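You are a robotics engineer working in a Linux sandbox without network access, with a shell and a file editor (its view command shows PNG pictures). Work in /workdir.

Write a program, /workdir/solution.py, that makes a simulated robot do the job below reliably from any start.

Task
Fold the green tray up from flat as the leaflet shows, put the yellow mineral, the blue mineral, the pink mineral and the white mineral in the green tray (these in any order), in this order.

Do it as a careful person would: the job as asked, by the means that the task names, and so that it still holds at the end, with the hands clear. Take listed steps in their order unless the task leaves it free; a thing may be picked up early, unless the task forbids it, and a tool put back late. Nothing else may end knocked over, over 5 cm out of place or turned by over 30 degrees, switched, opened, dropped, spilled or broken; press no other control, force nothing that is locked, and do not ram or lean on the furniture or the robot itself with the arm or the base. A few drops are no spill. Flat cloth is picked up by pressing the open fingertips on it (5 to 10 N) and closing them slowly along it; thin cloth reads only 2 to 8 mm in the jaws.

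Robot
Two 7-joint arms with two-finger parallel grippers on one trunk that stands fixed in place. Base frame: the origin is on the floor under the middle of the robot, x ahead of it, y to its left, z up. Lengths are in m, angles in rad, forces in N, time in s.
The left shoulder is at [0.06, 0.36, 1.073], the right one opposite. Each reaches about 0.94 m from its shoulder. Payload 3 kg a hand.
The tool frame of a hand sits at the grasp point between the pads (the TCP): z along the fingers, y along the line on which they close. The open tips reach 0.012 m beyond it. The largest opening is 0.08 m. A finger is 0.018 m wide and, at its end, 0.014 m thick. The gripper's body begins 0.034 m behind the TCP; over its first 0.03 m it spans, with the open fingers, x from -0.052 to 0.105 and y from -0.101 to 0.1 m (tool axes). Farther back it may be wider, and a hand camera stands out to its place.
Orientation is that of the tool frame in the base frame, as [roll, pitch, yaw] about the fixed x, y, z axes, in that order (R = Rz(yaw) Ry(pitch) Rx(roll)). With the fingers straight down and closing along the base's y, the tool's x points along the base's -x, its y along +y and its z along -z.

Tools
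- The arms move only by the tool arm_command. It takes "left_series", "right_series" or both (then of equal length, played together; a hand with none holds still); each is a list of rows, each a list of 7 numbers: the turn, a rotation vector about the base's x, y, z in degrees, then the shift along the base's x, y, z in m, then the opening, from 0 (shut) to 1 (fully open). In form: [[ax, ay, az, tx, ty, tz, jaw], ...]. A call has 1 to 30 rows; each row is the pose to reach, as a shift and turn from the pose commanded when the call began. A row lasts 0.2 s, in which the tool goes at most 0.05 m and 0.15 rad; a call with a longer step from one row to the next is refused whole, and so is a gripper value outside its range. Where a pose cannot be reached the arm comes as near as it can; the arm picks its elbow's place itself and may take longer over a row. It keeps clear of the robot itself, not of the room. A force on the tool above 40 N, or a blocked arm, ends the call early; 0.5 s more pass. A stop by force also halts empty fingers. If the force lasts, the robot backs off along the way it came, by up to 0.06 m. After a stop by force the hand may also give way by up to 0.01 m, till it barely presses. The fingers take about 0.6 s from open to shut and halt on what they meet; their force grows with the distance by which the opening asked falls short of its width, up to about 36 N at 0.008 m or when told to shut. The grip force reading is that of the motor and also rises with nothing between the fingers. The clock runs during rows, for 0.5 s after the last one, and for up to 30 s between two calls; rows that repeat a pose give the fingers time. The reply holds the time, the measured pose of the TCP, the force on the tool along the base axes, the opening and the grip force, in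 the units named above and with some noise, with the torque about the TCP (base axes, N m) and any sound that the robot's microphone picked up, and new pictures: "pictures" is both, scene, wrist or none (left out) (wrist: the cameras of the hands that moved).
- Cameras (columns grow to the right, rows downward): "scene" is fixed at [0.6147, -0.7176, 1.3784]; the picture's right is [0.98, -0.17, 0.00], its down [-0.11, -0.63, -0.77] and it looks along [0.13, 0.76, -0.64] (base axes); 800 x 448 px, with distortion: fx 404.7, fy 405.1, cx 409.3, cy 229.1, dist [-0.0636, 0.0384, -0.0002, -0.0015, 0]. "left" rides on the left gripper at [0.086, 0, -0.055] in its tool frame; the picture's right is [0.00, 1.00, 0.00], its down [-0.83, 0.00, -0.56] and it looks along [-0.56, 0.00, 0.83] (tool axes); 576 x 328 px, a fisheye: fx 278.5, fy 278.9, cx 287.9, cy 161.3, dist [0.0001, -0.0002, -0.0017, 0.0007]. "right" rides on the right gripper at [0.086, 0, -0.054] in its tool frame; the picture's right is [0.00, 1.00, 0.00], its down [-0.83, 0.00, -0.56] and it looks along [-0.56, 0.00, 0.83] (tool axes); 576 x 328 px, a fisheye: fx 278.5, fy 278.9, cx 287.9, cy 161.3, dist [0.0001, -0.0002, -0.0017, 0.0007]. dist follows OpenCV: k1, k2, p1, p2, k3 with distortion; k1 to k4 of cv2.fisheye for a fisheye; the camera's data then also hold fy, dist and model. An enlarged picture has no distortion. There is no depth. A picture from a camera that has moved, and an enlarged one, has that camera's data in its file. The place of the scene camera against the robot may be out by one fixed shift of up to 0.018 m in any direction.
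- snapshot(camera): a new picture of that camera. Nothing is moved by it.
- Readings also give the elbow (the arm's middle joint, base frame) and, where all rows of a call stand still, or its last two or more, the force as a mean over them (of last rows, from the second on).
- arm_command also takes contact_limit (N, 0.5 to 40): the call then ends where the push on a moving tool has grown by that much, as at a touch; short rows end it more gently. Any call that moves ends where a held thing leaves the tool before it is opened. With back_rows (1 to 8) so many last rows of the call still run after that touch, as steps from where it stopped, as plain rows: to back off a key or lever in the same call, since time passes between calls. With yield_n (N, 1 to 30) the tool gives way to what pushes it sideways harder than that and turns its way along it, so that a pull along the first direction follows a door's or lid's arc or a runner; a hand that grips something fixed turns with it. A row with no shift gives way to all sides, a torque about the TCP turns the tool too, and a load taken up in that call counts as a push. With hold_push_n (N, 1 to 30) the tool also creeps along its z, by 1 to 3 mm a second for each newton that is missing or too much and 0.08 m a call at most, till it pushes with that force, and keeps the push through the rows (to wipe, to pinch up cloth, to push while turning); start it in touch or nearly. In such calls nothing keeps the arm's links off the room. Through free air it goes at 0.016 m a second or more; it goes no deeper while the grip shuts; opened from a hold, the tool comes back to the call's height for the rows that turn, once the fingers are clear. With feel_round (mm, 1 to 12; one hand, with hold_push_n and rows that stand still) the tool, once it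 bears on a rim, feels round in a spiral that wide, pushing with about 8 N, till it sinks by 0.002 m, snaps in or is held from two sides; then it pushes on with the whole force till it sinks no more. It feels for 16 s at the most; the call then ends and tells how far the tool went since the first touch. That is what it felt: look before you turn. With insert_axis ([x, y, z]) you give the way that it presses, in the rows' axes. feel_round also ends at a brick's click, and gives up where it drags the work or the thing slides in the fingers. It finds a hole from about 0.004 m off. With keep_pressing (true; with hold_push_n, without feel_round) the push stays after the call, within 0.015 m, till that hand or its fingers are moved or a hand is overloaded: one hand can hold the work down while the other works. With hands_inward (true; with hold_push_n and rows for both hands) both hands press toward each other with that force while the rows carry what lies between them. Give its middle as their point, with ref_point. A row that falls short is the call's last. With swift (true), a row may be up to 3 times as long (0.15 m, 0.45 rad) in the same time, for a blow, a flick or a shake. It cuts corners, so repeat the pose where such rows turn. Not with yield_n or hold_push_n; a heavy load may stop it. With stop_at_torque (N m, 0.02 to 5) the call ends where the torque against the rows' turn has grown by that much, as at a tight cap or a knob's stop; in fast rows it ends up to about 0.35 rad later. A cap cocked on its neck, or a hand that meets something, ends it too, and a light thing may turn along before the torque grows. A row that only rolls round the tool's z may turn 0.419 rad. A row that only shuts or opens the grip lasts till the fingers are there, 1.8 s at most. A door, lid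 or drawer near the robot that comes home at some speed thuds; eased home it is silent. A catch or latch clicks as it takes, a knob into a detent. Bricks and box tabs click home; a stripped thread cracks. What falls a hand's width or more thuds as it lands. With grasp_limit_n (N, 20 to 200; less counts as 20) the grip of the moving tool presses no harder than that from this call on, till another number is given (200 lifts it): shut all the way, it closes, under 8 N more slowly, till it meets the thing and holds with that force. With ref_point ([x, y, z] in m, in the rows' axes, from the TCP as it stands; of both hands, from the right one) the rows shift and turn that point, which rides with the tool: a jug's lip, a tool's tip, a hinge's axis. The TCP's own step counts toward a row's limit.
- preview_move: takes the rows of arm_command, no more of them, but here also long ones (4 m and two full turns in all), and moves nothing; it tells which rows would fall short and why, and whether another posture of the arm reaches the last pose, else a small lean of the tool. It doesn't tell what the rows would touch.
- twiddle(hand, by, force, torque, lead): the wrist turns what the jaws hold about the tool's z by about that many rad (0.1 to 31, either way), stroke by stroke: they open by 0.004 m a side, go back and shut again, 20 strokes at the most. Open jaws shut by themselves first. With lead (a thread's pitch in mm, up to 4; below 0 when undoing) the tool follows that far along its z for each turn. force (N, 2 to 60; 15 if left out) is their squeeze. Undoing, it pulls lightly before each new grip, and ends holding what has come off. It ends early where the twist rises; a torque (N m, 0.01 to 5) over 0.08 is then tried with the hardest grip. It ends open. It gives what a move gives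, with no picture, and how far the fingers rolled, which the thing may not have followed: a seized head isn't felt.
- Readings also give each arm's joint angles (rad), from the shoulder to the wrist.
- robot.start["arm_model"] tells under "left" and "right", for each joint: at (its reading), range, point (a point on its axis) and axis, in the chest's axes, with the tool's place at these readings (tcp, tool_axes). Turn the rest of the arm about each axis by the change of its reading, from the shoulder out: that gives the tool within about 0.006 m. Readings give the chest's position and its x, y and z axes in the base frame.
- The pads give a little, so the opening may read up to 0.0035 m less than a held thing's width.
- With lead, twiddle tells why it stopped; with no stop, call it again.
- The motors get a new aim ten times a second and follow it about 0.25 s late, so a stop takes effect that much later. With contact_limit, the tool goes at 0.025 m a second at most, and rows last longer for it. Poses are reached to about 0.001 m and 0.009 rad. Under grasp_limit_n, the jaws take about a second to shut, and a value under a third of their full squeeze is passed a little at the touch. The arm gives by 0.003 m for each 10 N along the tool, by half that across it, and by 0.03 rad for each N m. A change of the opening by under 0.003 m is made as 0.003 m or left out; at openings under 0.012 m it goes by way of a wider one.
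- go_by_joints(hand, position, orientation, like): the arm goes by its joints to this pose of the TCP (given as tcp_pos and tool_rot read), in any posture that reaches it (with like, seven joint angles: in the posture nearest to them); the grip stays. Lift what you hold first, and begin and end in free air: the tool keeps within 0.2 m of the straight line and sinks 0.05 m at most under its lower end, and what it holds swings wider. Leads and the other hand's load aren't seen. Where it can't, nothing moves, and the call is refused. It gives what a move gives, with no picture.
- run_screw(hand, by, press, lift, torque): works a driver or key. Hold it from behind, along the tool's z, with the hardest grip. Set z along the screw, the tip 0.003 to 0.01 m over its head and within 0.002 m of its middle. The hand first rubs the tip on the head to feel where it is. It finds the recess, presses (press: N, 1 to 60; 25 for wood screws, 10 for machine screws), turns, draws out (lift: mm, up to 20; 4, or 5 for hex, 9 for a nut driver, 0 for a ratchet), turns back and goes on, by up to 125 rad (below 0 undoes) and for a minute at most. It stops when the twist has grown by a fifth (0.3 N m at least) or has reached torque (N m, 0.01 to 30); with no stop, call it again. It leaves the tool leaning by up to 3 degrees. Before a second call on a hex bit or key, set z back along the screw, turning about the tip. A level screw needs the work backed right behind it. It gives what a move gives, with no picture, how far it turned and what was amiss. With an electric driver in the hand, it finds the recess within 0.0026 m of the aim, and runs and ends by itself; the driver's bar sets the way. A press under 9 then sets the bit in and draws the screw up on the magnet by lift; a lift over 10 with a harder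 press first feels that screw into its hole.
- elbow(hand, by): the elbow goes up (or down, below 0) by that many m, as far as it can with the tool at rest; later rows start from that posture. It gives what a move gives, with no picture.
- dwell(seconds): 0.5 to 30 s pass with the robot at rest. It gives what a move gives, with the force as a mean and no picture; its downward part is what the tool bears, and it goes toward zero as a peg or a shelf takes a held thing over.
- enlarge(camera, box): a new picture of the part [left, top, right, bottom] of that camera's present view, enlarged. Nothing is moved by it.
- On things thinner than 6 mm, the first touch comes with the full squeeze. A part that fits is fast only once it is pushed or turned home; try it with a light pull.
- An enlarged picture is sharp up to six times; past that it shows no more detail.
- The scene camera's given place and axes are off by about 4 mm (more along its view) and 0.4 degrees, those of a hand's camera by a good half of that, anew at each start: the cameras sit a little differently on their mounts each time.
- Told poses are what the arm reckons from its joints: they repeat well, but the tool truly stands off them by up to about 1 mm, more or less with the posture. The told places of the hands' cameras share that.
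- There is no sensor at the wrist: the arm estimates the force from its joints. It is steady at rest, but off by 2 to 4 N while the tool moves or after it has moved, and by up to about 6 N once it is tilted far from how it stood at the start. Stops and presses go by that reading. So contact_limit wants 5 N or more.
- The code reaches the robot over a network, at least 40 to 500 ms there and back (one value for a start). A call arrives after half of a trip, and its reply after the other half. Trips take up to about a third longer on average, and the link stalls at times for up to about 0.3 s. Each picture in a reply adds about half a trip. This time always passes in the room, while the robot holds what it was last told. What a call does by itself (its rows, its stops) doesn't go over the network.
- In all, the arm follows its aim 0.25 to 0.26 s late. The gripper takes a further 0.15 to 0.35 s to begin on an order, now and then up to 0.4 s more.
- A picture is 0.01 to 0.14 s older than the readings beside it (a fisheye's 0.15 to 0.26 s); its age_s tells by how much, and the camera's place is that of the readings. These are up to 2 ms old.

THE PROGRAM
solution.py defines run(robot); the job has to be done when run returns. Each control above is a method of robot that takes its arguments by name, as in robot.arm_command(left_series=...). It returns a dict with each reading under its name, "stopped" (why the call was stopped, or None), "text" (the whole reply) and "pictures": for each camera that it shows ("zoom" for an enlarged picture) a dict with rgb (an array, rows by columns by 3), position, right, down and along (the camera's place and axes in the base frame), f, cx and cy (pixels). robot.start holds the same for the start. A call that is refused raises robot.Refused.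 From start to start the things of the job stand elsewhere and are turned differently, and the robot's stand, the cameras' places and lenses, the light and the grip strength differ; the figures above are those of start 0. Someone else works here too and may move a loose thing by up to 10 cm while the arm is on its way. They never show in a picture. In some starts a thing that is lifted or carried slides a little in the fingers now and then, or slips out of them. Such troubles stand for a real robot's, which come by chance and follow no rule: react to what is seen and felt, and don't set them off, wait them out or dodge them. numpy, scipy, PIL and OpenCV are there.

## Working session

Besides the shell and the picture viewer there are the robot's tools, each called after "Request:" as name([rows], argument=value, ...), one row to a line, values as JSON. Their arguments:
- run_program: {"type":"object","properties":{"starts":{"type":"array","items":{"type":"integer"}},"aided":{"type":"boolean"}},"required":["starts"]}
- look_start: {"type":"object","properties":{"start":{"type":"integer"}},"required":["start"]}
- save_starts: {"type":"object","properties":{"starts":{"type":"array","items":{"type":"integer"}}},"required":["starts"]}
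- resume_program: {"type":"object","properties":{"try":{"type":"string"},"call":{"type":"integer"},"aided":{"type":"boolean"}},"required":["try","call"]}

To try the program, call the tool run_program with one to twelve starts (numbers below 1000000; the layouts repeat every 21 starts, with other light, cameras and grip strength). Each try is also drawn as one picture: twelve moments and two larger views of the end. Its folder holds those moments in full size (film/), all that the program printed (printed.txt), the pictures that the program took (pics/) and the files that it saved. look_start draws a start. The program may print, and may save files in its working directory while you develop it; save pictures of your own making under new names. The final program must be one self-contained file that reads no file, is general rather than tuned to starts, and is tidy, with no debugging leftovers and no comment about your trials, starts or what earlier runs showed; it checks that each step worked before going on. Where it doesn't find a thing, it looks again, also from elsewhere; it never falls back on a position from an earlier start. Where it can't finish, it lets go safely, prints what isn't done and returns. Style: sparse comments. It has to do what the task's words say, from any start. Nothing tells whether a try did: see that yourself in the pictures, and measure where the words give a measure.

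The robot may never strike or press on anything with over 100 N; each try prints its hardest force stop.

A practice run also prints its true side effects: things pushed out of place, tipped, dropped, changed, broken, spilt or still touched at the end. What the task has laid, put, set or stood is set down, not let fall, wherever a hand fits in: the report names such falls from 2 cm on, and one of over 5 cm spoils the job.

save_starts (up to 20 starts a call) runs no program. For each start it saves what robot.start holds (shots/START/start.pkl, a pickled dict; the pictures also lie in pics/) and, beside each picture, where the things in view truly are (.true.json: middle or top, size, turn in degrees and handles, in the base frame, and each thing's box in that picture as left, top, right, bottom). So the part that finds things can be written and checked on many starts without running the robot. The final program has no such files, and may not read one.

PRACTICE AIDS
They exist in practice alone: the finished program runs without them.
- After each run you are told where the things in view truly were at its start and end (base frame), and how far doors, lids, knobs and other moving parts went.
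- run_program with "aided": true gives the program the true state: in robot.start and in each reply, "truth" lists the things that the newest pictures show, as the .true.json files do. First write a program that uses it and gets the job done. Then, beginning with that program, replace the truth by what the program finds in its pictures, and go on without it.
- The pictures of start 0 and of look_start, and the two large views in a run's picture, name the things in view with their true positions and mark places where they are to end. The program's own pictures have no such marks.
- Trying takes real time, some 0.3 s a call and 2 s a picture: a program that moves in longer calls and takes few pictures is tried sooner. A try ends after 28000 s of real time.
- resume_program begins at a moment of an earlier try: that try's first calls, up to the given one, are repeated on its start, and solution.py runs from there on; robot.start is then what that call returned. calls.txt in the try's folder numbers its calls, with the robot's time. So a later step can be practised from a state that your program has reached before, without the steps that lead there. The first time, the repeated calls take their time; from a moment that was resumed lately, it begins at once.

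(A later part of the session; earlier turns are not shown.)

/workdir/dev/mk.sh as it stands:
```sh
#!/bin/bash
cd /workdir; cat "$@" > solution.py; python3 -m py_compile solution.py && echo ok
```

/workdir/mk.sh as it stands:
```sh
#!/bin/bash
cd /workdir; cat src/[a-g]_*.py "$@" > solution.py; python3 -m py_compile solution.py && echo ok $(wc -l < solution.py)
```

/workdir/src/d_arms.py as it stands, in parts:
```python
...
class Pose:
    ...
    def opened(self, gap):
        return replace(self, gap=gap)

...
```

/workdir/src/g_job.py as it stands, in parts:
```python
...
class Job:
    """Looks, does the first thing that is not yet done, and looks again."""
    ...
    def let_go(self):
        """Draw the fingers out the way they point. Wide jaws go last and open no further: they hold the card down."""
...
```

```bash
cd /workdir && grep -v "^    #" runs/079_start105013/log.txt | cut -c1-110 | sed -n 1,12p; sed -n 1,5p runs/079_start105013/log.txt | cut -c1-100
cat > tmp/zz.py <<'E'
_work = Job.work
def _work2(s):
    s.arms.aim[1] = s.arms.aim[1].opened(0.008); s.arms.aim[-1] = s.arms.aim[-1].opened(0.056)
    s.let_go()
    _work(s)
Job.work = _work2
_STOP = ['fold the right']
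_RESUME = dict(call=130, mounts={1: [0]*6, -1: [0]*6}, table=[0.7403, 0.516, -0.464, 0.378], clicks={},
               expected=([0.578, -0.013, 0.7403], -49, [0, 23] + [0.]*10))
E
sh mk.sh src/z_debug.py tmp/zz.py
```

```text
LOOK views=4 cpu=3.7 0.6152,-0.0465,0.0 est  87  88  88  88  89  88  90  90  90  51  52  60  y(0.719,0.315) b(
STEP roll the right end in after call 220 {1: 2}
LOOK views=4 cpu=3.3 0.6203,-0.0215,-0.5 est  84  90  88  88  74  84  86  91  89  50  36  70  y(0.719,0.315) b
STEP roll the right end in after call 251 {1: 2, -1: 0}
LOOK views=4 cpu=3.4 0.6213,-0.0195,-0.7 est  89  90  88  88 110  84  90  92  92  86  90  90  y(0.717,0.313) b
STEP put the yellow mineral in the tray after call 291 {1: 2, -1: 2}
AIM yellow 1 [0.72   0.3139 0.7403] 0 -2.0
LOOK views=4 cpu=4.0 0.6219,-0.0187,-0.7 est  89  90  88  88 110  84  90  90  90  85  89  89  y(0.647,-0.021) 
STEP put the blue mineral in the tray after call 304 {1: 2, -1: 2}
AIM blue 1 [0.7427 0.2353 0.7403] -21 -20.0
LOOK views=4 cpu=3.2 0.6223,-0.0186,-0.5 est  89  90  88  88 110  83  91  90  90  85  89  89  y(0.647,-0.021) 
STEP put the pink mineral in the tray after call 317 {1: 2, -1: 2}
    #214 t=588 dwell (L 12) (R 35) |   
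    #215 t=591 arm_c (L 14) R3 z=56.0 F=-2,-3,0 g=54.2 |   
    #216 t=592 arm_c (L 14) R5 z=97.3 F=0,-0,-1 g=54.6 |   
    #217 t=594 arm_c L5 z=56.6 F=1,-3,-0 g=68.6 |   
    #218 t=597 arm_c L13 z=211.0 F=1,-1,0 g=80.0 R13 z=204.0 F=0,-2,-4 g=77.6 |   
ok 1398
```

Request:
resume_program(try="077_start210011", call=130)

```text
start 210011: the program ran to its end; ended at 549 s after 60 calls; force stops 1, the hardest at 40 N; side effects: none; picture: runs/080_start210011/film.png
truly, at the start (base frame, m): green tray middle [0.728, -0.084, 0.741], turned -68.0 degrees; yellow mineral middle [0.592, 0.171, 0.758], turned -103.0 degrees; green tray inside top [0.732, -0.082, 0.743], turned -68.0 degrees; blue mineral middle [0.636, 0.266, 0.759], turned -121.0 degrees; pink mineral middle [0.609, -0.329, 0.759], turned -108.0 degrees; white mineral middle [0.909, -0.312, 0.759], turned -48.0 degrees; green tray right front ear middle [0.695, -0.224, 0.741], turned to 0.0 degrees (shut 90.0, open 0.0); green tray left inner wall middle [0.663, 0.075, 0.741], turned to 0.0 degrees (shut 90.0, open 0.0); green tray left wall top middle [0.673, 0.05, 0.741], turned to 0.0 degrees (shut 90.0, open 0.0); green tray front wall middle [0.649, -0.116, 0.741], turned to 0.0 degrees (shut 90.0, open 0.0); green tray left front ear middle [0.606, -0.008, 0.741], turned to 0.0 degrees (shut 90.0, open 0.0); green tray left outer wall middle [0.684, 0.025, 0.741], turned to 0.0 degrees (shut 90.0, open 0.0); green tray right wall top middle [0.784, -0.218, 0.741], turned to 0.0 degrees (shut 90.0, open 0.0); green tray right outer wall middle [0.773, -0.192, 0.741], turned to 0.0 degrees (shut 90.0, open 0.0); green tray right inner wall middle [0.794, -0.242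, 0.741], turned to 0.0 degrees (shut 90.0, open 0.0); green tray left back ear middle [0.762, 0.057, 0.741], turned to 0.0 degrees (shut 90.0, open 0.0)
truly, at the end (base frame, m): green tray middle [0.616, -0.043, 0.741], turned -90.0 degrees; yellow mineral middle [0.719, 0.228, 0.758], turned -92.0 degrees; green tray inside top [0.62, -0.043, 0.743], turned -90.0 degrees; blue mineral middle [0.72, 0.314, 0.759], turned -90.0 degrees; pink mineral middle [0.719, -0.361, 0.759], turned -89.0 degrees; white mineral middle [0.805, -0.332, 0.759], turned -91.0 degrees; green tray right front ear middle [0.549, -0.16, 0.764], turned to -10.6 degrees (shut 90.0, open 0.0); green tray right inner wall middle [0.617, -0.214, 0.742], turned to -0.0 degrees (shut 90.0, open 0.0); green tray right back ear middle [0.681, -0.159, 0.764], turned to -0.7 degrees (shut 90.0, open 0.0); green tray right wall top middle [0.617, -0.188, 0.742], turned to -0.0 degrees (shut 90.0, open 0.0); green tray left inner wall middle [0.615, 0.129, 0.742], turned to 0.0 degrees (shut 90.0, open 0.0); green tray left front ear middle [0.579, 0.043, 0.766], turned to 99.1 degrees (shut 90.0, open 0.0); green tray left wall top middle [0.615, 0.102, 0.742], turned to 0.1 degrees (shut 90.0, open 0.0); green tray left back ear middle [0.653, 0.046, 0.767], turned to 92.6 degrees (shut 90.0, open 0.0); green tray right outer wall middle [0.617, -0.16, 0.742], turned to 0.4 degrees (shut 90.0, open 0.0); green tray left outer wall middle [0.615, 0.075, 0.742], turned to 0.0 degrees (shut 90.0, open 0.0)
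truly, parts that move: green tray right front ear turns from 90 (shut) to 0 (open) degrees: 0 at the start, -24.1 to 0 on the way, -10.6 at the end; green tray left inner wall turns from 90 (shut) to 0 (open) degrees: 0 at the start, 0 to 0 on the way, 0 at the end; green tray left wall top turns from 90 (shut) to 0 (open) degrees: 0 at the start, 0 to 0.1 on the way, 0.1 at the end; green tray front wall turns from 90 (shut) to 0 (open) degrees: 0 at the start, -0.3 to 144.6 on the way, 86.3 at the end; green tray left front ear turns from 90 (shut) to 0 (open) degrees: 0 at the start, -24.1 to 166.2 on the way, 99.1 at the end; green tray left outer wall turns from 90 (shut) to 0 (open) degrees: 0 at the start, 0 to 0.7 on the way, 0 at the end; green tray right wall top turns from 90 (shut) to 0 (open) degrees: 0 at the start, 0 to 0 on the way, -0 at the end; green tray right outer wall turns from 90 (shut) to 0 (open) degrees: 0 at the start, 0 to 2.4 on the way, 0.4 at the end
Stopped: debug stop. Not done: fold the tray, put the yellow mineral in, put the blue mineral in, put the pink mineral in, put the white mineral in.
```

```bash
cd /workdir && grep -v "^    #" runs/080_start210011/log.txt | cut -c1-110 | head -16
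```

```text
LOOK views=2 cpu=0.9 0.5981,-0.0223,-48.1 est  70  36   0   0   0   0   0   0   0   0   0   0  y(0.720,0.226) 
STEP raise the front wall after call 135 {}
LOOK views=2 cpu=1.1 0.6004,-0.0226,-47.1 est  78  35  -5   0  -8   0   0   0   0   0   0   0  y(0.722,0.226) 
STEP raise the back wall after call 148 {}
LOOK views=2 cpu=1.1 0.5994,-0.0227,-47.8 est  77  86  -7   1  -7  -1   0   0   0   0   0   0  y(0.720,0.226) 
STEP set the tray square on the table after call 161 {}
LOOK views=4 cpu=3.4 0.6156,-0.0481,0.8 est  76  84 -10   0 -11  -2   0   0   0   0   0   0  y(0.722,0.226) b(
STEP fold the left ears in after call 172 {}
LOOK views=4 cpu=3.2 0.6147,-0.0489,1.1 est  86  84  96  92 -10  -3   0   0   0   0   0   0  y(0.720,0.226) b(
STEP fold the right ears in after call 189 {}
```

```bash
cd /workdir && sh mk.sh && cp solution.py tmp/clean_v3.py && md5sum solution.py && awk 'length>120' solution.py
```

```text
ok 1302
9c48d5b7ef0f166cc27b7f8f9cf09a45  solution.py
```

Request:
run_program(starts=[315000,315001,315002,315003,315005,315007,315008,315011,315013,315016,315019,315020])

```text
start 315000: the program ran to its end; ended at 835 s after 304 calls; force stops 0; side effects: none; picture: runs/081_start315000/film.png
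truly, at the start (base frame, m): green tray middle [0.706, -0.057, 0.741], turned -87.0 degrees; yellow mineral middle [0.582, 0.138, 0.758], turned -100.0 degrees; green tray inside top [0.71, -0.057, 0.743], turned -87.0 degrees; blue mineral middle [0.725, 0.27, 0.759], turned -111.0 degrees; pink mineral middle [0.621, -0.37, 0.759], turned -134.0 degrees; white mineral middle [0.807, -0.287, 0.759], turned -75.0 degrees; green tray right front ear middle [0.627, -0.178, 0.741], turned to 0.0 degrees (shut 90.0, open 0.0); green tray right inner wall middle [0.714, -0.229, 0.741], turned to 0.0 degrees (shut 90.0, open 0.0); green tray right wall top middle [0.713, -0.202, 0.741], turned to 0.0 degrees (shut 90.0, open 0.0); green tray right outer wall middle [0.712, -0.175, 0.741], turned to 0.0 degrees (shut 90.0, open 0.0); green tray left inner wall middle [0.698, 0.114, 0.741], turned to 0.0 degrees (shut 90.0, open 0.0); green tray left wall top middle [0.7, 0.087, 0.741], turned to 0.0 degrees (shut 90.0, open 0.0); green tray left front ear middle [0.617, 0.055, 0.741], turned to 0.0 degrees (shut 90.0, open 0.0); green tray left outer wall middle [0.701, 0.06, 0.741], turned to 0.0 degrees (shut 90.0, open 0.0); green tray front wall middle [0.621, -0.061, 0.741], turned to 0.0 degrees (shut 90.0, open 0.0); green tray right back ear middle [0.796, -0.17, 0.741], turned to 0.0 degrees (shut 90.0, open 0.0)
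truly, at the end (base frame, m): green tray middle [0.617, -0.048, 0.741], turned -89.0 degrees; yellow mineral middle [0.642, -0.048, 0.761], turned -90.0 degrees; green tray inside top [0.621, -0.048, 0.743], turned -89.0 degrees; blue mineral middle [0.59, -0.048, 0.762], turned -90.0 degrees; pink mineral middle [0.62, -0.098, 0.762], turned 1.0 degrees; white mineral middle [0.617, 0.002, 0.762], turned 1.0 degrees; green tray right wall top middle [0.619, -0.138, 0.79], turned to 89.8 degrees (shut 90.0, open 0.0); green tray left wall top middle [0.616, 0.042, 0.79], turned to 88.2 degrees (shut 90.0, open 0.0); green tray right outer wall middle [0.619, -0.142, 0.766], turned to 89.4 degrees (shut 90.0, open 0.0); green tray right inner wall middle [0.619, -0.135, 0.766], turned to 89.4 degrees (shut 90.0, open 0.0); green tray left outer wall middle [0.616, 0.045, 0.766], turned to 89.4 degrees (shut 90.0, open 0.0); green tray left inner wall middle [0.616, 0.038, 0.766], turned to 91.0 degrees (shut 90.0, open 0.0); green tray front wall middle [0.556, -0.049, 0.766], turned to 89.4 degrees (shut 90.0, open 0.0); green tray back wall middle [0.679, -0.047, 0.766], turned to 89.4 degrees (shut 90.0, open 0.0)
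truly, parts that move: green tray right front ear turns from 90 (shut) to 0 (open) degrees: 0 at the start, -17.2 to 154.3 on the way, 89.5 at the end; green tray right inner wall turns from 90 (shut) to 0 (open) degrees: 0 at the start, 0 to 106.3 on the way, 89.4 at the end; green tray right wall top turns from 90 (shut) to 0 (open) degrees: 0 at the start, 0 to 99.5 on the way, 89.8 at the end; green tray right outer wall turns from 90 (shut) to 0 (open) degrees: 0 at the start, 0 to 90.6 on the way, 89.4 at the end; green tray left inner wall turns from 90 (shut) to 0 (open) degrees: 0 at the start, 0 to 109.8 on the way, 91 at the end; green tray left wall top turns from 90 (shut) to 0 (open) degrees: 0 at the start, 0 to 98.4 on the way, 88.2 at the end; green tray left front ear turns from 90 (shut) to 0 (open) degrees: 0 at the start, -17.2 to 154.5 on the way, 89.5 at the end; green tray left outer wall turns from 90 (shut) to 0 (open) degrees: 0 at the start, 0 to 92.1 on the way, 89.4 at the end
The tray is folded and holds all four minerals.

start 315001: the program ran to its end; ended at 1036 s after 351 calls; force stops 1, the hardest at 40 N; side effects: none; picture: runs/081_start315001/film.png
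truly, at the start (base frame, m): green tray middle [0.68, -0.069, 0.741], turned -61.0 degrees; yellow mineral middle [0.555, 0.264, 0.758], turned -85.0 degrees; green tray inside top [0.683, -0.067, 0.743], turned -61.0 degrees; blue mineral middle [0.81, 0.196, 0.759], turned -123.0 degrees; pink mineral middle [0.612, -0.345, 0.759], turned -78.0 degrees; white mineral middle [0.711, -0.302, 0.759], turned -62.0 degrees; green tray left inner wall middle [0.596, 0.081, 0.741], turned to 0.0 degrees (shut 90.0, open 0.0); green tray left wall top middle [0.609, 0.057, 0.741], turned to 0.0 degrees (shut 90.0, open 0.0); green tray left outer wall middle [0.622, 0.034, 0.741], turned to 0.0 degrees (shut 90.0, open 0.0); green tray left back ear middle [0.696, 0.074, 0.741], turned to 0.0 degrees (shut 90.0, open 0.0); green tray left front ear middle [0.549, -0.008, 0.741], turned to 0.0 degrees (shut 90.0, open 0.0); green tray front wall middle [0.605, -0.111, 0.741], turned to 0.0 degrees (shut 90.0, open 0.0); green tray right front ear middle [0.663, -0.212, 0.741], turned to 0.0 degrees (shut 90.0, open 0.0); green tray back wall middle [0.754, -0.027, 0.741], turned to -0.0 degrees (shut 90.0, open 0.0); green tray right outer wall middle [0.737, -0.172, 0.741], turned to 0.0 degrees (shut 90.0, open 0.0); green tray right wall top middle [0.75, -0.195, 0.741], turned to 0.0 degrees (shut 90.0, open 0.0)
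truly, at the end (base frame, m): green tray middle [0.619, -0.049, 0.741], turned -92.0 degrees; yellow mineral middle [0.642, -0.049, 0.762], turned -24.0 degrees; green tray inside top [0.623, -0.05, 0.743], turned -92.0 degrees; blue mineral middle [0.593, -0.049, 0.762], turned -93.0 degrees; pink mineral middle [0.618, -0.1, 0.762], turned -2.0 degrees; white mineral middle [0.62, 0.0, 0.762], turned 0.0 degrees; green tray right wall top middle [0.616, -0.14, 0.79], turned to 89.2 degrees (shut 90.0, open 0.0); green tray left wall top middle [0.621, 0.041, 0.79], turned to 89.5 degrees (shut 90.0, open 0.0); green tray right outer wall middle [0.616, -0.143, 0.766], turned to 89.4 degrees (shut 90.0, open 0.0); green tray right inner wall middle [0.616, -0.136, 0.766], turned to 89.9 degrees (shut 90.0, open 0.0); green tray left outer wall middle [0.621, 0.044, 0.766], turned to 89.4 degrees (shut 90.0, open 0.0); green tray left inner wall middle [0.621, 0.037, 0.766], turned to 89.7 degrees (shut 90.0, open 0.0); green tray front wall middle [0.557, -0.048, 0.766], turned to 89.4 degrees (shut 90.0, open 0.0); green tray back wall middle [0.68, -0.051, 0.766], turned to 89.5 degrees (shut 90.0, open 0.0)
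truly, parts that move: green tray left inner wall turns from 90 (shut) to 0 (open) degrees: 0 at the start, 0 to 106.5 on the way, 89.7 at the end; green tray left wall top turns from 90 (shut) to 0 (open) degrees: 0 at the start, 0 to 97.8 on the way, 89.5 at the end; green tray left outer wall turns from 90 (shut) to 0 (open) degrees: 0 at the start, 0 to 91.9 on the way, 89.4 at the end; green tray left back ear turns from 90 (shut) to 0 (open) degrees: 0 at the start, -17.1 to 151.7 on the way, 89.5 at the end; green tray left front ear turns from 90 (shut) to 0 (open) degrees: 0 at the start, -21.8 to 155.4 on the way, 89.5 at the end; green tray front wall turns from 90 (shut) to 0 (open) degrees: 0 at the start, -0.3 to 143.8 on the way, 89.4 at the end; green tray right front ear turns from 90 (shut) to 0 (open) degrees: 0 at the start, -21.8 to 152.4 on the way, 89.5 at the end; green tray back wall turns from 90 (shut) to 0 (open) degrees: -0 at the start, -0 to 142.1 on the way, 89.5 at the end
Trying to raise the front wall: a hand met something.
Trying to put the yellow mineral in the tray: what the hand held got away.
Trying to put the yellow mineral in the tray: what the hand held got away.
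Trying to put the yellow mineral in the tray: what the hand held got away.
The tray is folded and holds all four minerals.

start 315002: the program ran to its end; ended at 849 s after 319 calls; force stops 1, the hardest at 40 N; side effects: none; picture: runs/081_start315002/film.png
truly, at the start (base frame, m): green tray middle [0.693, -0.039, 0.741], turned -54.0 degrees; yellow mineral middle [0.628, 0.283, 0.758], turned -55.0 degrees; green tray inside top [0.696, -0.037, 0.743], turned -54.0 degrees; blue mineral middle [0.854, 0.174, 0.759], turned -137.0 degrees; pink mineral middle [0.648, -0.351, 0.759], turned -105.0 degrees; white mineral middle [0.752, -0.311, 0.759], turned -91.0 degrees; green tray left inner wall middle [0.591, 0.099, 0.741], turned to 0.0 degrees (shut 90.0, open 0.0); green tray left wall top middle [0.607, 0.078, 0.741], turned to 0.0 degrees (shut 90.0, open 0.0); green tray right front ear middle [0.694, -0.183, 0.741], turned to 0.0 degrees (shut 90.0, open 0.0); green tray left outer wall middle [0.623, 0.056, 0.741], turned to 0.0 degrees (shut 90.0, open 0.0); green tray left back ear middle [0.692, 0.105, 0.741], turned to 0.0 degrees (shut 90.0, open 0.0); green tray left front ear middle [0.556, 0.005, 0.741], turned to 0.0 degrees (shut 90.0, open 0.0); green tray front wall middle [0.624, -0.09, 0.741], turned to 0.0 degrees (shut 90.0, open 0.0); green tray right inner wall middle [0.795, -0.177, 0.741], turned to 0.0 degrees (shut 90.0, open 0.0); green tray right wall top middle [0.779, -0.156, 0.741], turned to 0.0 degrees (shut 90.0, open 0.0); green tray right outer wall middle [0.763, -0.134, 0.741], turned to 0.0 degrees (shut 90.0, open 0.0)
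truly, at the end (base frame, m): green tray middle [0.62, -0.044, 0.741], turned -90.0 degrees; yellow mineral middle [0.646, -0.045, 0.761], turned -89.0 degrees; green tray inside top [0.624, -0.044, 0.743], turned -90.0 degrees; blue mineral middle [0.595, -0.044, 0.762], turned 178.0 degrees; pink mineral middle [0.62, -0.095, 0.762], turned 0.0 degrees; white mineral middle [0.621, 0.005, 0.762], turned -1.0 degrees; green tray right wall top middle [0.62, -0.134, 0.79], turned to 89.6 degrees (shut 90.0, open 0.0); green tray left wall top middle [0.62, 0.046, 0.79], turned to 88.1 degrees (shut 90.0, open 0.0); green tray right outer wall middle [0.62, -0.137, 0.766], turned to 89.4 degrees (shut 90.0, open 0.0); green tray right inner wall middle [0.62, -0.13, 0.766], turned to 89.5 degrees (shut 90.0, open 0.0); green tray left outer wall middle [0.62, 0.05, 0.766], turned to 89.4 degrees (shut 90.0, open 0.0); green tray left inner wall middle [0.62, 0.043, 0.766], turned to 91.0 degrees (shut 90.0, open 0.0); green tray front wall middle [0.558, -0.044, 0.766], turned to 89.4 degrees (shut 90.0, open 0.0); green tray back wall middle [0.682, -0.044, 0.766], turned to 89.4 degrees (shut 90.0, open 0.0)
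truly, parts that move: green tray left inner wall turns from 90 (shut) to 0 (open) degrees: 0 at the start, 0 to 109.5 on the way, 91 at the end; green tray left wall top turns from 90 (shut) to 0 (open) degrees: 0 at the start, 0 to 99 on the way, 88.1 at the end; green tray right front ear turns from 90 (shut) to 0 (open) degrees: 0 at the start, -20.8 to 153.4 on the way, 89.5 at the end; green tray left outer wall turns from 90 (shut) to 0 (open) degrees: 0 at the start, 0 to 91.4 on the way, 89.4 at the end; green tray left back ear turns from 90 (shut) to 0 (open) degrees: 0 at the start, -17.4 to 152.2 on the way, 89.5 at the end; green tray left front ear turns from 90 (shut) to 0 (open) degrees: 0 at the start, -20.8 to 153.2 on the way, 89.5 at the end; green tray front wall turns from 90 (shut) to 0 (open) degrees: 0 at the start, -0.2 to 143.4 on the way, 89.4 at the end; green tray right inner wall turns from 90 (shut) to 0 (open) degrees: 0 at the start, 0 to 108.6 on the way, 89.5 at the end
Trying to raise the front wall: a hand met something.
The tray is folded and holds all four minerals.

start 315003: the program ran to its end; ended at 946 s after 366 calls; force stops 2, the hardest at 40 N; side effects: none; picture: runs/081_start315003/film.png
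truly, at the start (base frame, m): green tray middle [0.693, -0.069, 0.741], turned -76.0 degrees; yellow mineral middle [0.687, 0.261, 0.758], turned -109.0 degrees; green tray inside top [0.697, -0.068, 0.743], turned -76.0 degrees; blue mineral middle [0.802, 0.24, 0.759], turned -131.0 degrees; pink mineral middle [0.594, -0.311, 0.759], turned -77.0 degrees; white mineral middle [0.756, -0.285, 0.759], turned -97.0 degrees; green tray right front ear middle [0.638, -0.202, 0.741], turned to 0.0 degrees (shut 90.0, open 0.0); green tray front wall middle [0.609, -0.089, 0.741], turned to 0.0 degrees (shut 90.0, open 0.0); green tray right outer wall middle [0.72, -0.183, 0.741], turned to 0.0 degrees (shut 90.0, open 0.0); green tray right wall top middle [0.727, -0.21, 0.741], turned to 0.0 degrees (shut 90.0, open 0.0); green tray right inner wall middle [0.733, -0.236, 0.741], turned to 0.0 degrees (shut 90.0, open 0.0); green tray left inner wall middle [0.652, 0.098, 0.741], turned to 0.0 degrees (shut 90.0, open 0.0); green tray left wall top middle [0.659, 0.072, 0.741], turned to 0.0 degrees (shut 90.0, open 0.0); green tray left front ear middle [0.583, 0.025, 0.741], turned to 0.0 degrees (shut 90.0, open 0.0); green tray left outer wall middle [0.665, 0.046, 0.741], turned to 0.0 degrees (shut 90.0, open 0.0); green tray right back ear middle [0.802, -0.162, 0.741], turned to 0.0 degrees (shut 90.0, open 0.0)
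truly, at the end (base frame, m): green tray middle [0.615, -0.039, 0.741], turned -90.0 degrees; yellow mineral middle [0.643, -0.037, 0.761], turned -90.0 degrees; green tray inside top [0.619, -0.039, 0.743], turned -90.0 degrees; blue mineral middle [0.588, -0.038, 0.762], turned -92.0 degrees; pink mineral middle [0.616, -0.088, 0.762], turned 0.0 degrees; white mineral middle [0.615, 0.011, 0.762], turned 0.0 degrees; green tray right wall top middle [0.616, -0.129, 0.79], turned to 89.4 degrees (shut 90.0, open 0.0); green tray left wall top middle [0.615, 0.051, 0.79], turned to 89.4 degrees (shut 90.0, open 0.0); green tray right outer wall middle [0.616, -0.132, 0.766], turned to 89.4 degrees (shut 90.0, open 0.0); green tray right inner wall middle [0.616, -0.125, 0.766], turned to 89.8 degrees (shut 90.0, open 0.0); green tray left outer wall middle [0.615, 0.055, 0.766], turned to 89.4 degrees (shut 90.0, open 0.0); green tray left inner wall middle [0.615, 0.048, 0.766], turned to 89.8 degrees (shut 90.0, open 0.0); green tray front wall middle [0.554, -0.039, 0.766], turned to 89.4 degrees (shut 90.0, open 0.0); green tray back wall middle [0.677, -0.038, 0.766], turned to 89.4 degrees (shut 90.0, open 0.0)
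truly, parts that move: green tray right front ear turns from 90 (shut) to 0 (open) degrees: 0 at the start, -18 to 158.2 on the way, 89.5 at the end; green tray front wall turns from 90 (shut) to 0 (open) degrees: 0 at the start, -0.3 to 142.4 on the way, 89.4 at the end; green tray right outer wall turns from 90 (shut) to 0 (open) degrees: 0 at the start, 0 to 90.7 on the way, 89.4 at the end; green tray right wall top turns from 90 (shut) to 0 (open) degrees: 0 at the start, 0 to 99.6 on the way, 89.4 at the end; green tray right inner wall turns from 90 (shut) to 0 (open) degrees: 0 at the start, -0.1 to 98.8 on the way, 89.8 at the end; green tray left inner wall turns from 90 (shut) to 0 (open) degrees: 0 at the start, 0 to 106.8 on the way, 89.8 at the end; green tray left wall top turns from 90 (shut) to 0 (open) degrees: 0 at the start, 0 to 98.9 on the way, 89.4 at the end; green tray left front ear turns from 90 (shut) to 0 (open) degrees: 0 at the start, -18 to 150.9 on the way, 89.5 at the end
Trying to roll the right end in: a hand met something.
Trying to roll the right end in: a hand met something.
The tray is folded and holds all four minerals.

start 315005: the program ran to its end; ended at 878 s after 309 calls; force stops 5, the hardest at 47 N; side effects: none; picture: runs/081_start315005/film.png
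truly, at the start (base frame, m): green tray middle [0.734, -0.029, 0.741], turned -101.0 degrees; yellow mineral middle [0.587, 0.151, 0.758], turned -57.0 degrees; green tray inside top [0.738, -0.03, 0.743], turned -101.0 degrees; blue mineral middle [0.892, 0.123, 0.759], turned -85.0 degrees; pink mineral middle [0.6, -0.26, 0.759], turned -123.0 degrees; white mineral middle [0.747, -0.314, 0.759], turned -39.0 degrees; green tray left front ear middle [0.674, 0.102, 0.741], turned to 0.0 degrees (shut 90.0, open 0.0); green tray left inner wall middle [0.768, 0.139, 0.741], turned to 0.0 degrees (shut 90.0, open 0.0); green tray left wall top middle [0.762, 0.113, 0.741], turned to 0.0 degrees (shut 90.0, open 0.0); green tray right front ear middle [0.629, -0.127, 0.741], turned to 0.0 degrees (shut 90.0, open 0.0); green tray left outer wall middle [0.757, 0.086, 0.741], turned to 0.0 degrees (shut 90.0, open 0.0); green tray right inner wall middle [0.7, -0.197, 0.741], turned to 0.0 degrees (shut 90.0, open 0.0); green tray right wall top middle [0.706, -0.171, 0.741], turned to 0.0 degrees (shut 90.0, open 0.0); green tray front wall middle [0.65, -0.012, 0.741], turned to 0.0 degrees (shut 90.0, open 0.0); green tray right outer wall middle [0.711, -0.144, 0.741], turned to 0.0 degrees (shut 90.0, open 0.0); green tray left back ear middle [0.84, 0.069, 0.741], turned to 0.0 degrees (shut 90.0, open 0.0)
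truly, at the end (base frame, m): green tray middle [0.614, -0.041, 0.741], turned -90.0 degrees; yellow mineral middle [0.719, 0.258, 0.758], turned -89.0 degrees; green tray inside top [0.618, -0.041, 0.743], turned -90.0 degrees; blue mineral middle [0.8, 0.22, 0.759], turned -89.0 degrees; pink mineral middle [0.719, -0.391, 0.759], turned -90.0 degrees; white mineral middle [0.747, -0.314, 0.759], turned -39.0 degrees; green tray left inner wall middle [0.614, 0.061, 0.796], turned to 70.9 degrees (shut 90.0, open 0.0); green tray left wall top middle [0.614, 0.082, 0.783], turned to 32.1 degrees (shut 90.0, open 0.0); green tray right front ear middle [0.577, -0.131, 0.767], turned to 89.3 degrees (shut 90.0, open 0.0); green tray right inner wall middle [0.614, -0.213, 0.743], turned to 0.6 degrees (shut 90.0, open 0.0); green tray right back ear middle [0.651, -0.132, 0.766], turned to 87.0 degrees (shut 90.0, open 0.0); green tray left outer wall middle [0.614, 0.067, 0.76], turned to 51.6 degrees (shut 90.0, open 0.0); green tray left front ear middle [0.577, 0.048, 0.767], turned to 91.5 degrees (shut 90.0, open 0.0); green tray right wall top middle [0.614, -0.186, 0.742], turned to 0.5 degrees (shut 90.0, open 0.0); green tray left back ear middle [0.65, 0.05, 0.766], turned to 87.9 degrees (shut 90.0, open 0.0); green tray right outer wall middle [0.614, -0.159, 0.742], turned to 0.5 degrees (shut 90.0, open 0.0)
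truly, parts that move: green tray left front ear turns from 90 (shut) to 0 (open) degrees: 0 at the start, -18.9 to 154 on the way, 91.5 at the end; green tray left inner wall turns from 90 (shut) to 0 (open) degrees: 0 at the start, 0 to 123 on the way, 70.9 at the end; green tray left wall top turns from 90 (shut) to 0 (open) degrees: 0 at the start, 0 to 98.7 on the way, 32.1 at the end; green tray right front ear turns from 90 (shut) to 0 (open) degrees: 0 at the start, -18.9 to 152.4 on the way, 89.3 at the end; green tray left outer wall turns from 90 (shut) to 0 (open) degrees: 0 at the start, 0 to 91.2 on the way, 51.6 at the end; green tray right inner wall turns from 90 (shut) to 0 (open) degrees: 0 at the start, 0 to 0.8 on the way, 0.6 at the end; green tray right wall top turns from 90 (shut) to 0 (open) degrees: 0 at the start, 0 to 0.8 on the way, 0.5 at the end; green tray front wall turns from 90 (shut) to 0 (open) degrees: 0 at the start, -0.3 to 142.7 on the way, 84.8 at the end
Trying to roll the left end in: a hand met something.
Trying to roll the left end in: a hand met something.
Trying to roll the left end in: a hand met something.
Trying to roll the left end in: a hand met something.
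Trying to roll the left end in: a hand met something.
Stopped: cannot roll the left end in. Not done: fold the tray, put the yellow mineral in, put the blue mineral in, put the pink mineral in, put the white mineral in.

start 315007: the program ran to its end; ended at 920 s after 320 calls; force stops 1, the hardest at 40 N; side effects: none; picture: runs/081_start315007/film.png
truly, at the start (base frame, m): green tray middle [0.72, -0.08, 0.741], turned -92.0 degrees; yellow mineral middle [0.63, 0.228, 0.758], turned -90.0 degrees; green tray inside top [0.724, -0.08, 0.743], turned -92.0 degrees; blue mineral middle [0.769, 0.227, 0.759], turned -110.0 degrees; pink mineral middle [0.606, -0.298, 0.759], turned -61.0 degrees; white mineral middle [0.748, -0.334, 0.759], turned -39.0 degrees; green tray left inner wall middle [0.726, 0.092, 0.741], turned to 0.0 degrees (shut 90.0, open 0.0); green tray left front ear middle [0.639, 0.039, 0.741], turned to 0.0 degrees (shut 90.0, open 0.0); green tray left wall top middle [0.725, 0.065, 0.741], turned to 0.0 degrees (shut 90.0, open 0.0); green tray right front ear middle [0.632, -0.194, 0.741], turned to 0.0 degrees (shut 90.0, open 0.0); green tray left outer wall middle [0.724, 0.037, 0.741], turned to 0.0 degrees (shut 90.0, open 0.0); green tray front wall middle [0.634, -0.077, 0.741], turned to 0.0 degrees (shut 90.0, open 0.0); green tray right wall top middle [0.715, -0.225, 0.741], turned to 0.0 degrees (shut 90.0, open 0.0); green tray right outer wall middle [0.716, -0.198, 0.741], turned to 0.0 degrees (shut 90.0, open 0.0); green tray right inner wall middle [0.714, -0.252, 0.741], turned to 0.0 degrees (shut 90.0, open 0.0); green tray left back ear middle [0.808, 0.034, 0.741], turned to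 0.0 degrees (shut 90.0, open 0.0)
truly, at the end (base frame, m): green tray middle [0.599, -0.053, 0.741], turned -89.0 degrees; yellow mineral middle [0.626, -0.053, 0.761], turned -89.0 degrees; green tray inside top [0.603, -0.053, 0.743], turned -89.0 degrees; blue mineral middle [0.57, -0.053, 0.762], turned -1.0 degrees; pink mineral middle [0.6, -0.104, 0.762], turned 2.0 degrees; white mineral middle [0.598, 0.0, 0.762], turned 91.0 degrees; green tray right wall top middle [0.601, -0.143, 0.79], turned to 90.0 degrees (shut 90.0, open 0.0); green tray left wall top middle [0.597, 0.037, 0.79], turned to 88.5 degrees (shut 90.0, open 0.0); green tray right outer wall middle [0.601, -0.147, 0.766], turned to 89.4 degrees (shut 90.0, open 0.0); green tray right inner wall middle [0.601, -0.14, 0.766], turned to 89.1 degrees (shut 90.0, open 0.0); green tray left outer wall middle [0.597, 0.04, 0.766], turned to 89.4 degrees (shut 90.0, open 0.0); green tray left inner wall middle [0.597, 0.033, 0.766], turned to 90.6 degrees (shut 90.0, open 0.0); green tray front wall middle [0.537, -0.054, 0.766], turned to 89.4 degrees (shut 90.0, open 0.0); green tray back wall middle [0.661, -0.052, 0.766], turned to 89.4 degrees (shut 90.0, open 0.0)
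truly, parts that move: green tray left inner wall turns from 90 (shut) to 0 (open) degrees: 0 at the start, -0.2 to 110.2 on the way, 90.6 at the end; green tray left front ear turns from 90 (shut) to 0 (open) degrees: 0 at the start, -21.6 to 154 on the way, 89.5 at the end; green tray left wall top turns from 90 (shut) to 0 (open) degrees: 0 at the start, 0 to 99.1 on the way, 88.5 at the end; green tray right front ear turns from 90 (shut) to 0 (open) degrees: 0 at the start, -21.6 to 155 on the way, 89.5 at the end; green tray left outer wall turns from 90 (shut) to 0 (open) degrees: 0 at the start, 0 to 91 on the way, 89.4 at the end; green tray front wall turns from 90 (shut) to 0 (open) degrees: 0 at the start, -0.3 to 143.7 on the way, 89.4 at the end; green tray right wall top turns from 90 (shut) to 0 (open) degrees: 0 at the start, 0 to 99.5 on the way, 90 at the end; green tray right outer wall turns from 90 (shut) to 0 (open) degrees: 0 at the start, 0 to 90.6 on the way, 89.4 at the end
Trying to roll the left end in: a hand met something.
Trying to put the blue mineral in the tray: what the hand held got away.
The tray is folded and holds all four minerals.

start 315008: the program ran to its end; ended at 839 s after 302 calls; force stops 0; side effects: none; picture: runs/081_start315008/film.png
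truly, at the start (base frame, m): green tray middle [0.739, -0.076, 0.741], turned -93.0 degrees; yellow mineral middle [0.639, 0.184, 0.758], turned -66.0 degrees; green tray inside top [0.743, -0.076, 0.743], turned -93.0 degrees; blue mineral middle [0.716, 0.217, 0.759], turned -123.0 degrees; pink mineral middle [0.686, -0.376, 0.759], turned -64.0 degrees; white mineral middle [0.81, -0.362, 0.759], turned -50.0 degrees; green tray right front ear middle [0.649, -0.188, 0.741], turned to 0.0 degrees (shut 90.0, open 0.0); green tray right inner wall middle [0.73, -0.247, 0.741], turned to 0.0 degrees (shut 90.0, open 0.0); green tray right wall top middle [0.731, -0.22, 0.741], turned to 0.0 degrees (shut 90.0, open 0.0); green tray right outer wall middle [0.733, -0.193, 0.741], turned to 0.0 degrees (shut 90.0, open 0.0); green tray front wall middle [0.653, -0.071, 0.741], turned to 0.0 degrees (shut 90.0, open 0.0); green tray left front ear middle [0.661, 0.046, 0.741], turned to 0.0 degrees (shut 90.0, open 0.0); green tray right back ear middle [0.817, -0.197, 0.741], turned to 0.0 degrees (shut 90.0, open 0.0); green tray left inner wall middle [0.748, 0.096, 0.741], turned to 0.0 degrees (shut 90.0, open 0.0); green tray left wall top middle [0.747, 0.069, 0.741], turned to 0.0 degrees (shut 90.0, open 0.0); green tray left outer wall middle [0.745, 0.042, 0.741], turned to 0.0 degrees (shut 90.0, open 0.0)
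truly, at the end (base frame, m): green tray middle [0.618, -0.041, 0.741], turned -90.0 degrees; yellow mineral middle [0.644, -0.04, 0.761], turned -91.0 degrees; green tray inside top [0.622, -0.041, 0.743], turned -90.0 degrees; blue mineral middle [0.592, -0.041, 0.762], turned -91.0 degrees; pink mineral middle [0.618, -0.09, 0.762], turned 0.0 degrees; white mineral middle [0.618, 0.005, 0.762], turned 1.0 degrees; green tray right wall top middle [0.618, -0.131, 0.79], turned to 89.9 degrees (shut 90.0, open 0.0); green tray left wall top middle [0.619, 0.049, 0.79], turned to 88.0 degrees (shut 90.0, open 0.0); green tray right outer wall middle [0.618, -0.135, 0.766], turned to 89.4 degrees (shut 90.0, open 0.0); green tray right inner wall middle [0.618, -0.127, 0.766], turned to 89.2 degrees (shut 90.0, open 0.0); green tray left outer wall middle [0.619, 0.052, 0.766], turned to 89.4 degrees (shut 90.0, open 0.0); green tray left inner wall middle [0.619, 0.045, 0.766], turned to 91.1 degrees (shut 90.0, open 0.0); green tray front wall middle [0.557, -0.041, 0.766], turned to 89.4 degrees (shut 90.0, open 0.0); green tray back wall middle [0.68, -0.041, 0.766], turned to 89.4 degrees (shut 90.0, open 0.0)
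truly, parts that move: green tray right front ear turns from 90 (shut) to 0 (open) degrees: 0 at the start, -18.4 to 157.5 on the way, 89.5 at the end; green tray right inner wall turns from 90 (shut) to 0 (open) degrees: 0 at the start, 0 to 106.6 on the way, 89.2 at the end; green tray right wall top turns from 90 (shut) to 0 (open) degrees: 0 at the start, 0 to 99.3 on the way, 89.9 at the end; green tray right outer wall turns from 90 (shut) to 0 (open) degrees: 0 at the start, 0 to 90.6 on the way, 89.4 at the end; green tray front wall turns from 90 (shut) to 0 (open) degrees: 0 at the start, -0.4 to 142.5 on the way, 89.4 at the end; green tray left front ear turns from 90 (shut) to 0 (open) degrees: 0 at the start, -18.4 to 153.1 on the way, 89.5 at the end; green tray right back ear turns from 90 (shut) to 0 (open) degrees: 0 at the start, -21.9 to 151.1 on the way, 89.5 at the end; green tray left inner wall turns from 90 (shut) to 0 (open) degrees: 0 at the start, 0 to 109.2 on the way, 91.1 at the end
The tray is folded and holds all four minerals.

start 315011: the program ran to its end; ended at 1006 s after 389 calls; force stops 0; side effects: none; picture: runs/081_start315011/film.png
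truly, at the start (base frame, m): green tray middle [0.728, -0.084, 0.741], turned -68.0 degrees; yellow mineral middle [0.592, 0.171, 0.758], turned -103.0 degrees; green tray inside top [0.732, -0.082, 0.743], turned -68.0 degrees; blue mineral middle [0.636, 0.266, 0.759], turned -121.0 degrees; pink mineral middle [0.609, -0.329, 0.759], turned -108.0 degrees; white mineral middle [0.909, -0.312, 0.759], turned -48.0 degrees; green tray left inner wall middle [0.663, 0.075, 0.741], turned to 0.0 degrees (shut 90.0, open 0.0); green tray left wall top middle [0.673, 0.05, 0.741], turned to 0.0 degrees (shut 90.0, open 0.0); green tray left outer wall middle [0.684, 0.025, 0.741], turned to 0.0 degrees (shut 90.0, open 0.0); green tray front wall middle [0.649, -0.116, 0.741], turned to 0.0 degrees (shut 90.0, open 0.0); green tray left front ear middle [0.606, -0.008, 0.741], turned to 0.0 degrees (shut 90.0, open 0.0); green tray right front ear middle [0.695, -0.224, 0.741], turned to 0.0 degrees (shut 90.0, open 0.0); green tray left back ear middle [0.762, 0.057, 0.741], turned to 0.0 degrees (shut 90.0, open 0.0); green tray right outer wall middle [0.773, -0.192, 0.741], turned to 0.0 degrees (shut 90.0, open 0.0); green tray right wall top middle [0.784, -0.218, 0.741], turned to 0.0 degrees (shut 90.0, open 0.0); green tray right inner wall middle [0.794, -0.242, 0.741], turned to 0.0 degrees (shut 90.0, open 0.0)
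truly, at the end (base frame, m): green tray middle [0.617, -0.045, 0.741], turned -89.0 degrees; yellow mineral middle [0.641, -0.043, 0.76], turned 1.0 degrees; green tray inside top [0.621, -0.045, 0.743], turned -89.0 degrees; blue mineral middle [0.588, -0.046, 0.762], turned -90.0 degrees; pink mineral middle [0.619, -0.103, 0.762], turned 92.0 degrees; white mineral middle [0.617, 0.003, 0.762], turned 1.0 degrees; green tray right wall top middle [0.619, -0.135, 0.79], turned to 89.7 degrees (shut 90.0, open 0.0); green tray left wall top middle [0.615, 0.045, 0.79], turned to 89.5 degrees (shut 90.0, open 0.0); green tray right outer wall middle [0.619, -0.139, 0.766], turned to 89.4 degrees (shut 90.0, open 0.0); green tray right inner wall middle [0.618, -0.131, 0.766], turned to 89.4 degrees (shut 90.0, open 0.0); green tray left outer wall middle [0.615, 0.049, 0.766], turned to 89.4 degrees (shut 90.0, open 0.0); green tray left inner wall middle [0.615, 0.041, 0.766], turned to 89.6 degrees (shut 90.0, open 0.0); green tray front wall middle [0.555, -0.046, 0.766], turned to 89.4 degrees (shut 90.0, open 0.0); green tray back wall middle [0.679, -0.044, 0.766], turned to 89.4 degrees (shut 90.0, open 0.0)
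truly, parts that move: green tray left inner wall turns from 90 (shut) to 0 (open) degrees: 0 at the start, 0 to 103.3 on the way, 89.6 at the end; green tray left wall top turns from 90 (shut) to 0 (open) degrees: 0 at the start, 0 to 92.9 on the way, 89.5 at the end; green tray left outer wall turns from 90 (shut) to 0 (open) degrees: 0 at the start, 0 to 92.6 on the way, 89.4 at the end; green tray front wall turns from 90 (shut) to 0 (open) degrees: 0 at the start, -0.3 to 143.8 on the way, 89.4 at the end; green tray left front ear turns from 90 (shut) to 0 (open) degrees: 0 at the start, -21.7 to 153 on the way, 89.5 at the end; green tray right front ear turns from 90 (shut) to 0 (open) degrees: 0 at the start, -21.7 to 152.7 on the way, 89.5 at the end; green tray left back ear turns from 90 (shut) to 0 (open) degrees: 0 at the start, -21.6 to 152.7 on the way, 89.5 at the end; green tray right outer wall turns from 90 (shut) to 0 (open) degrees: 0 at the start, 0 to 90.6 on the way, 89.4 at the end
Trying to move the yellow mineral aside: what the hand held got away.
Trying to put the blue mineral in the tray: what the hand held got away.
Trying to put the pink mineral in the tray: what the hand held got away.
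The tray is folded and holds all four minerals.

start 315013: the program ran to its end; ended at 884 s after 300 calls; force stops 0; side effects: none; picture: runs/081_start315013/film.png
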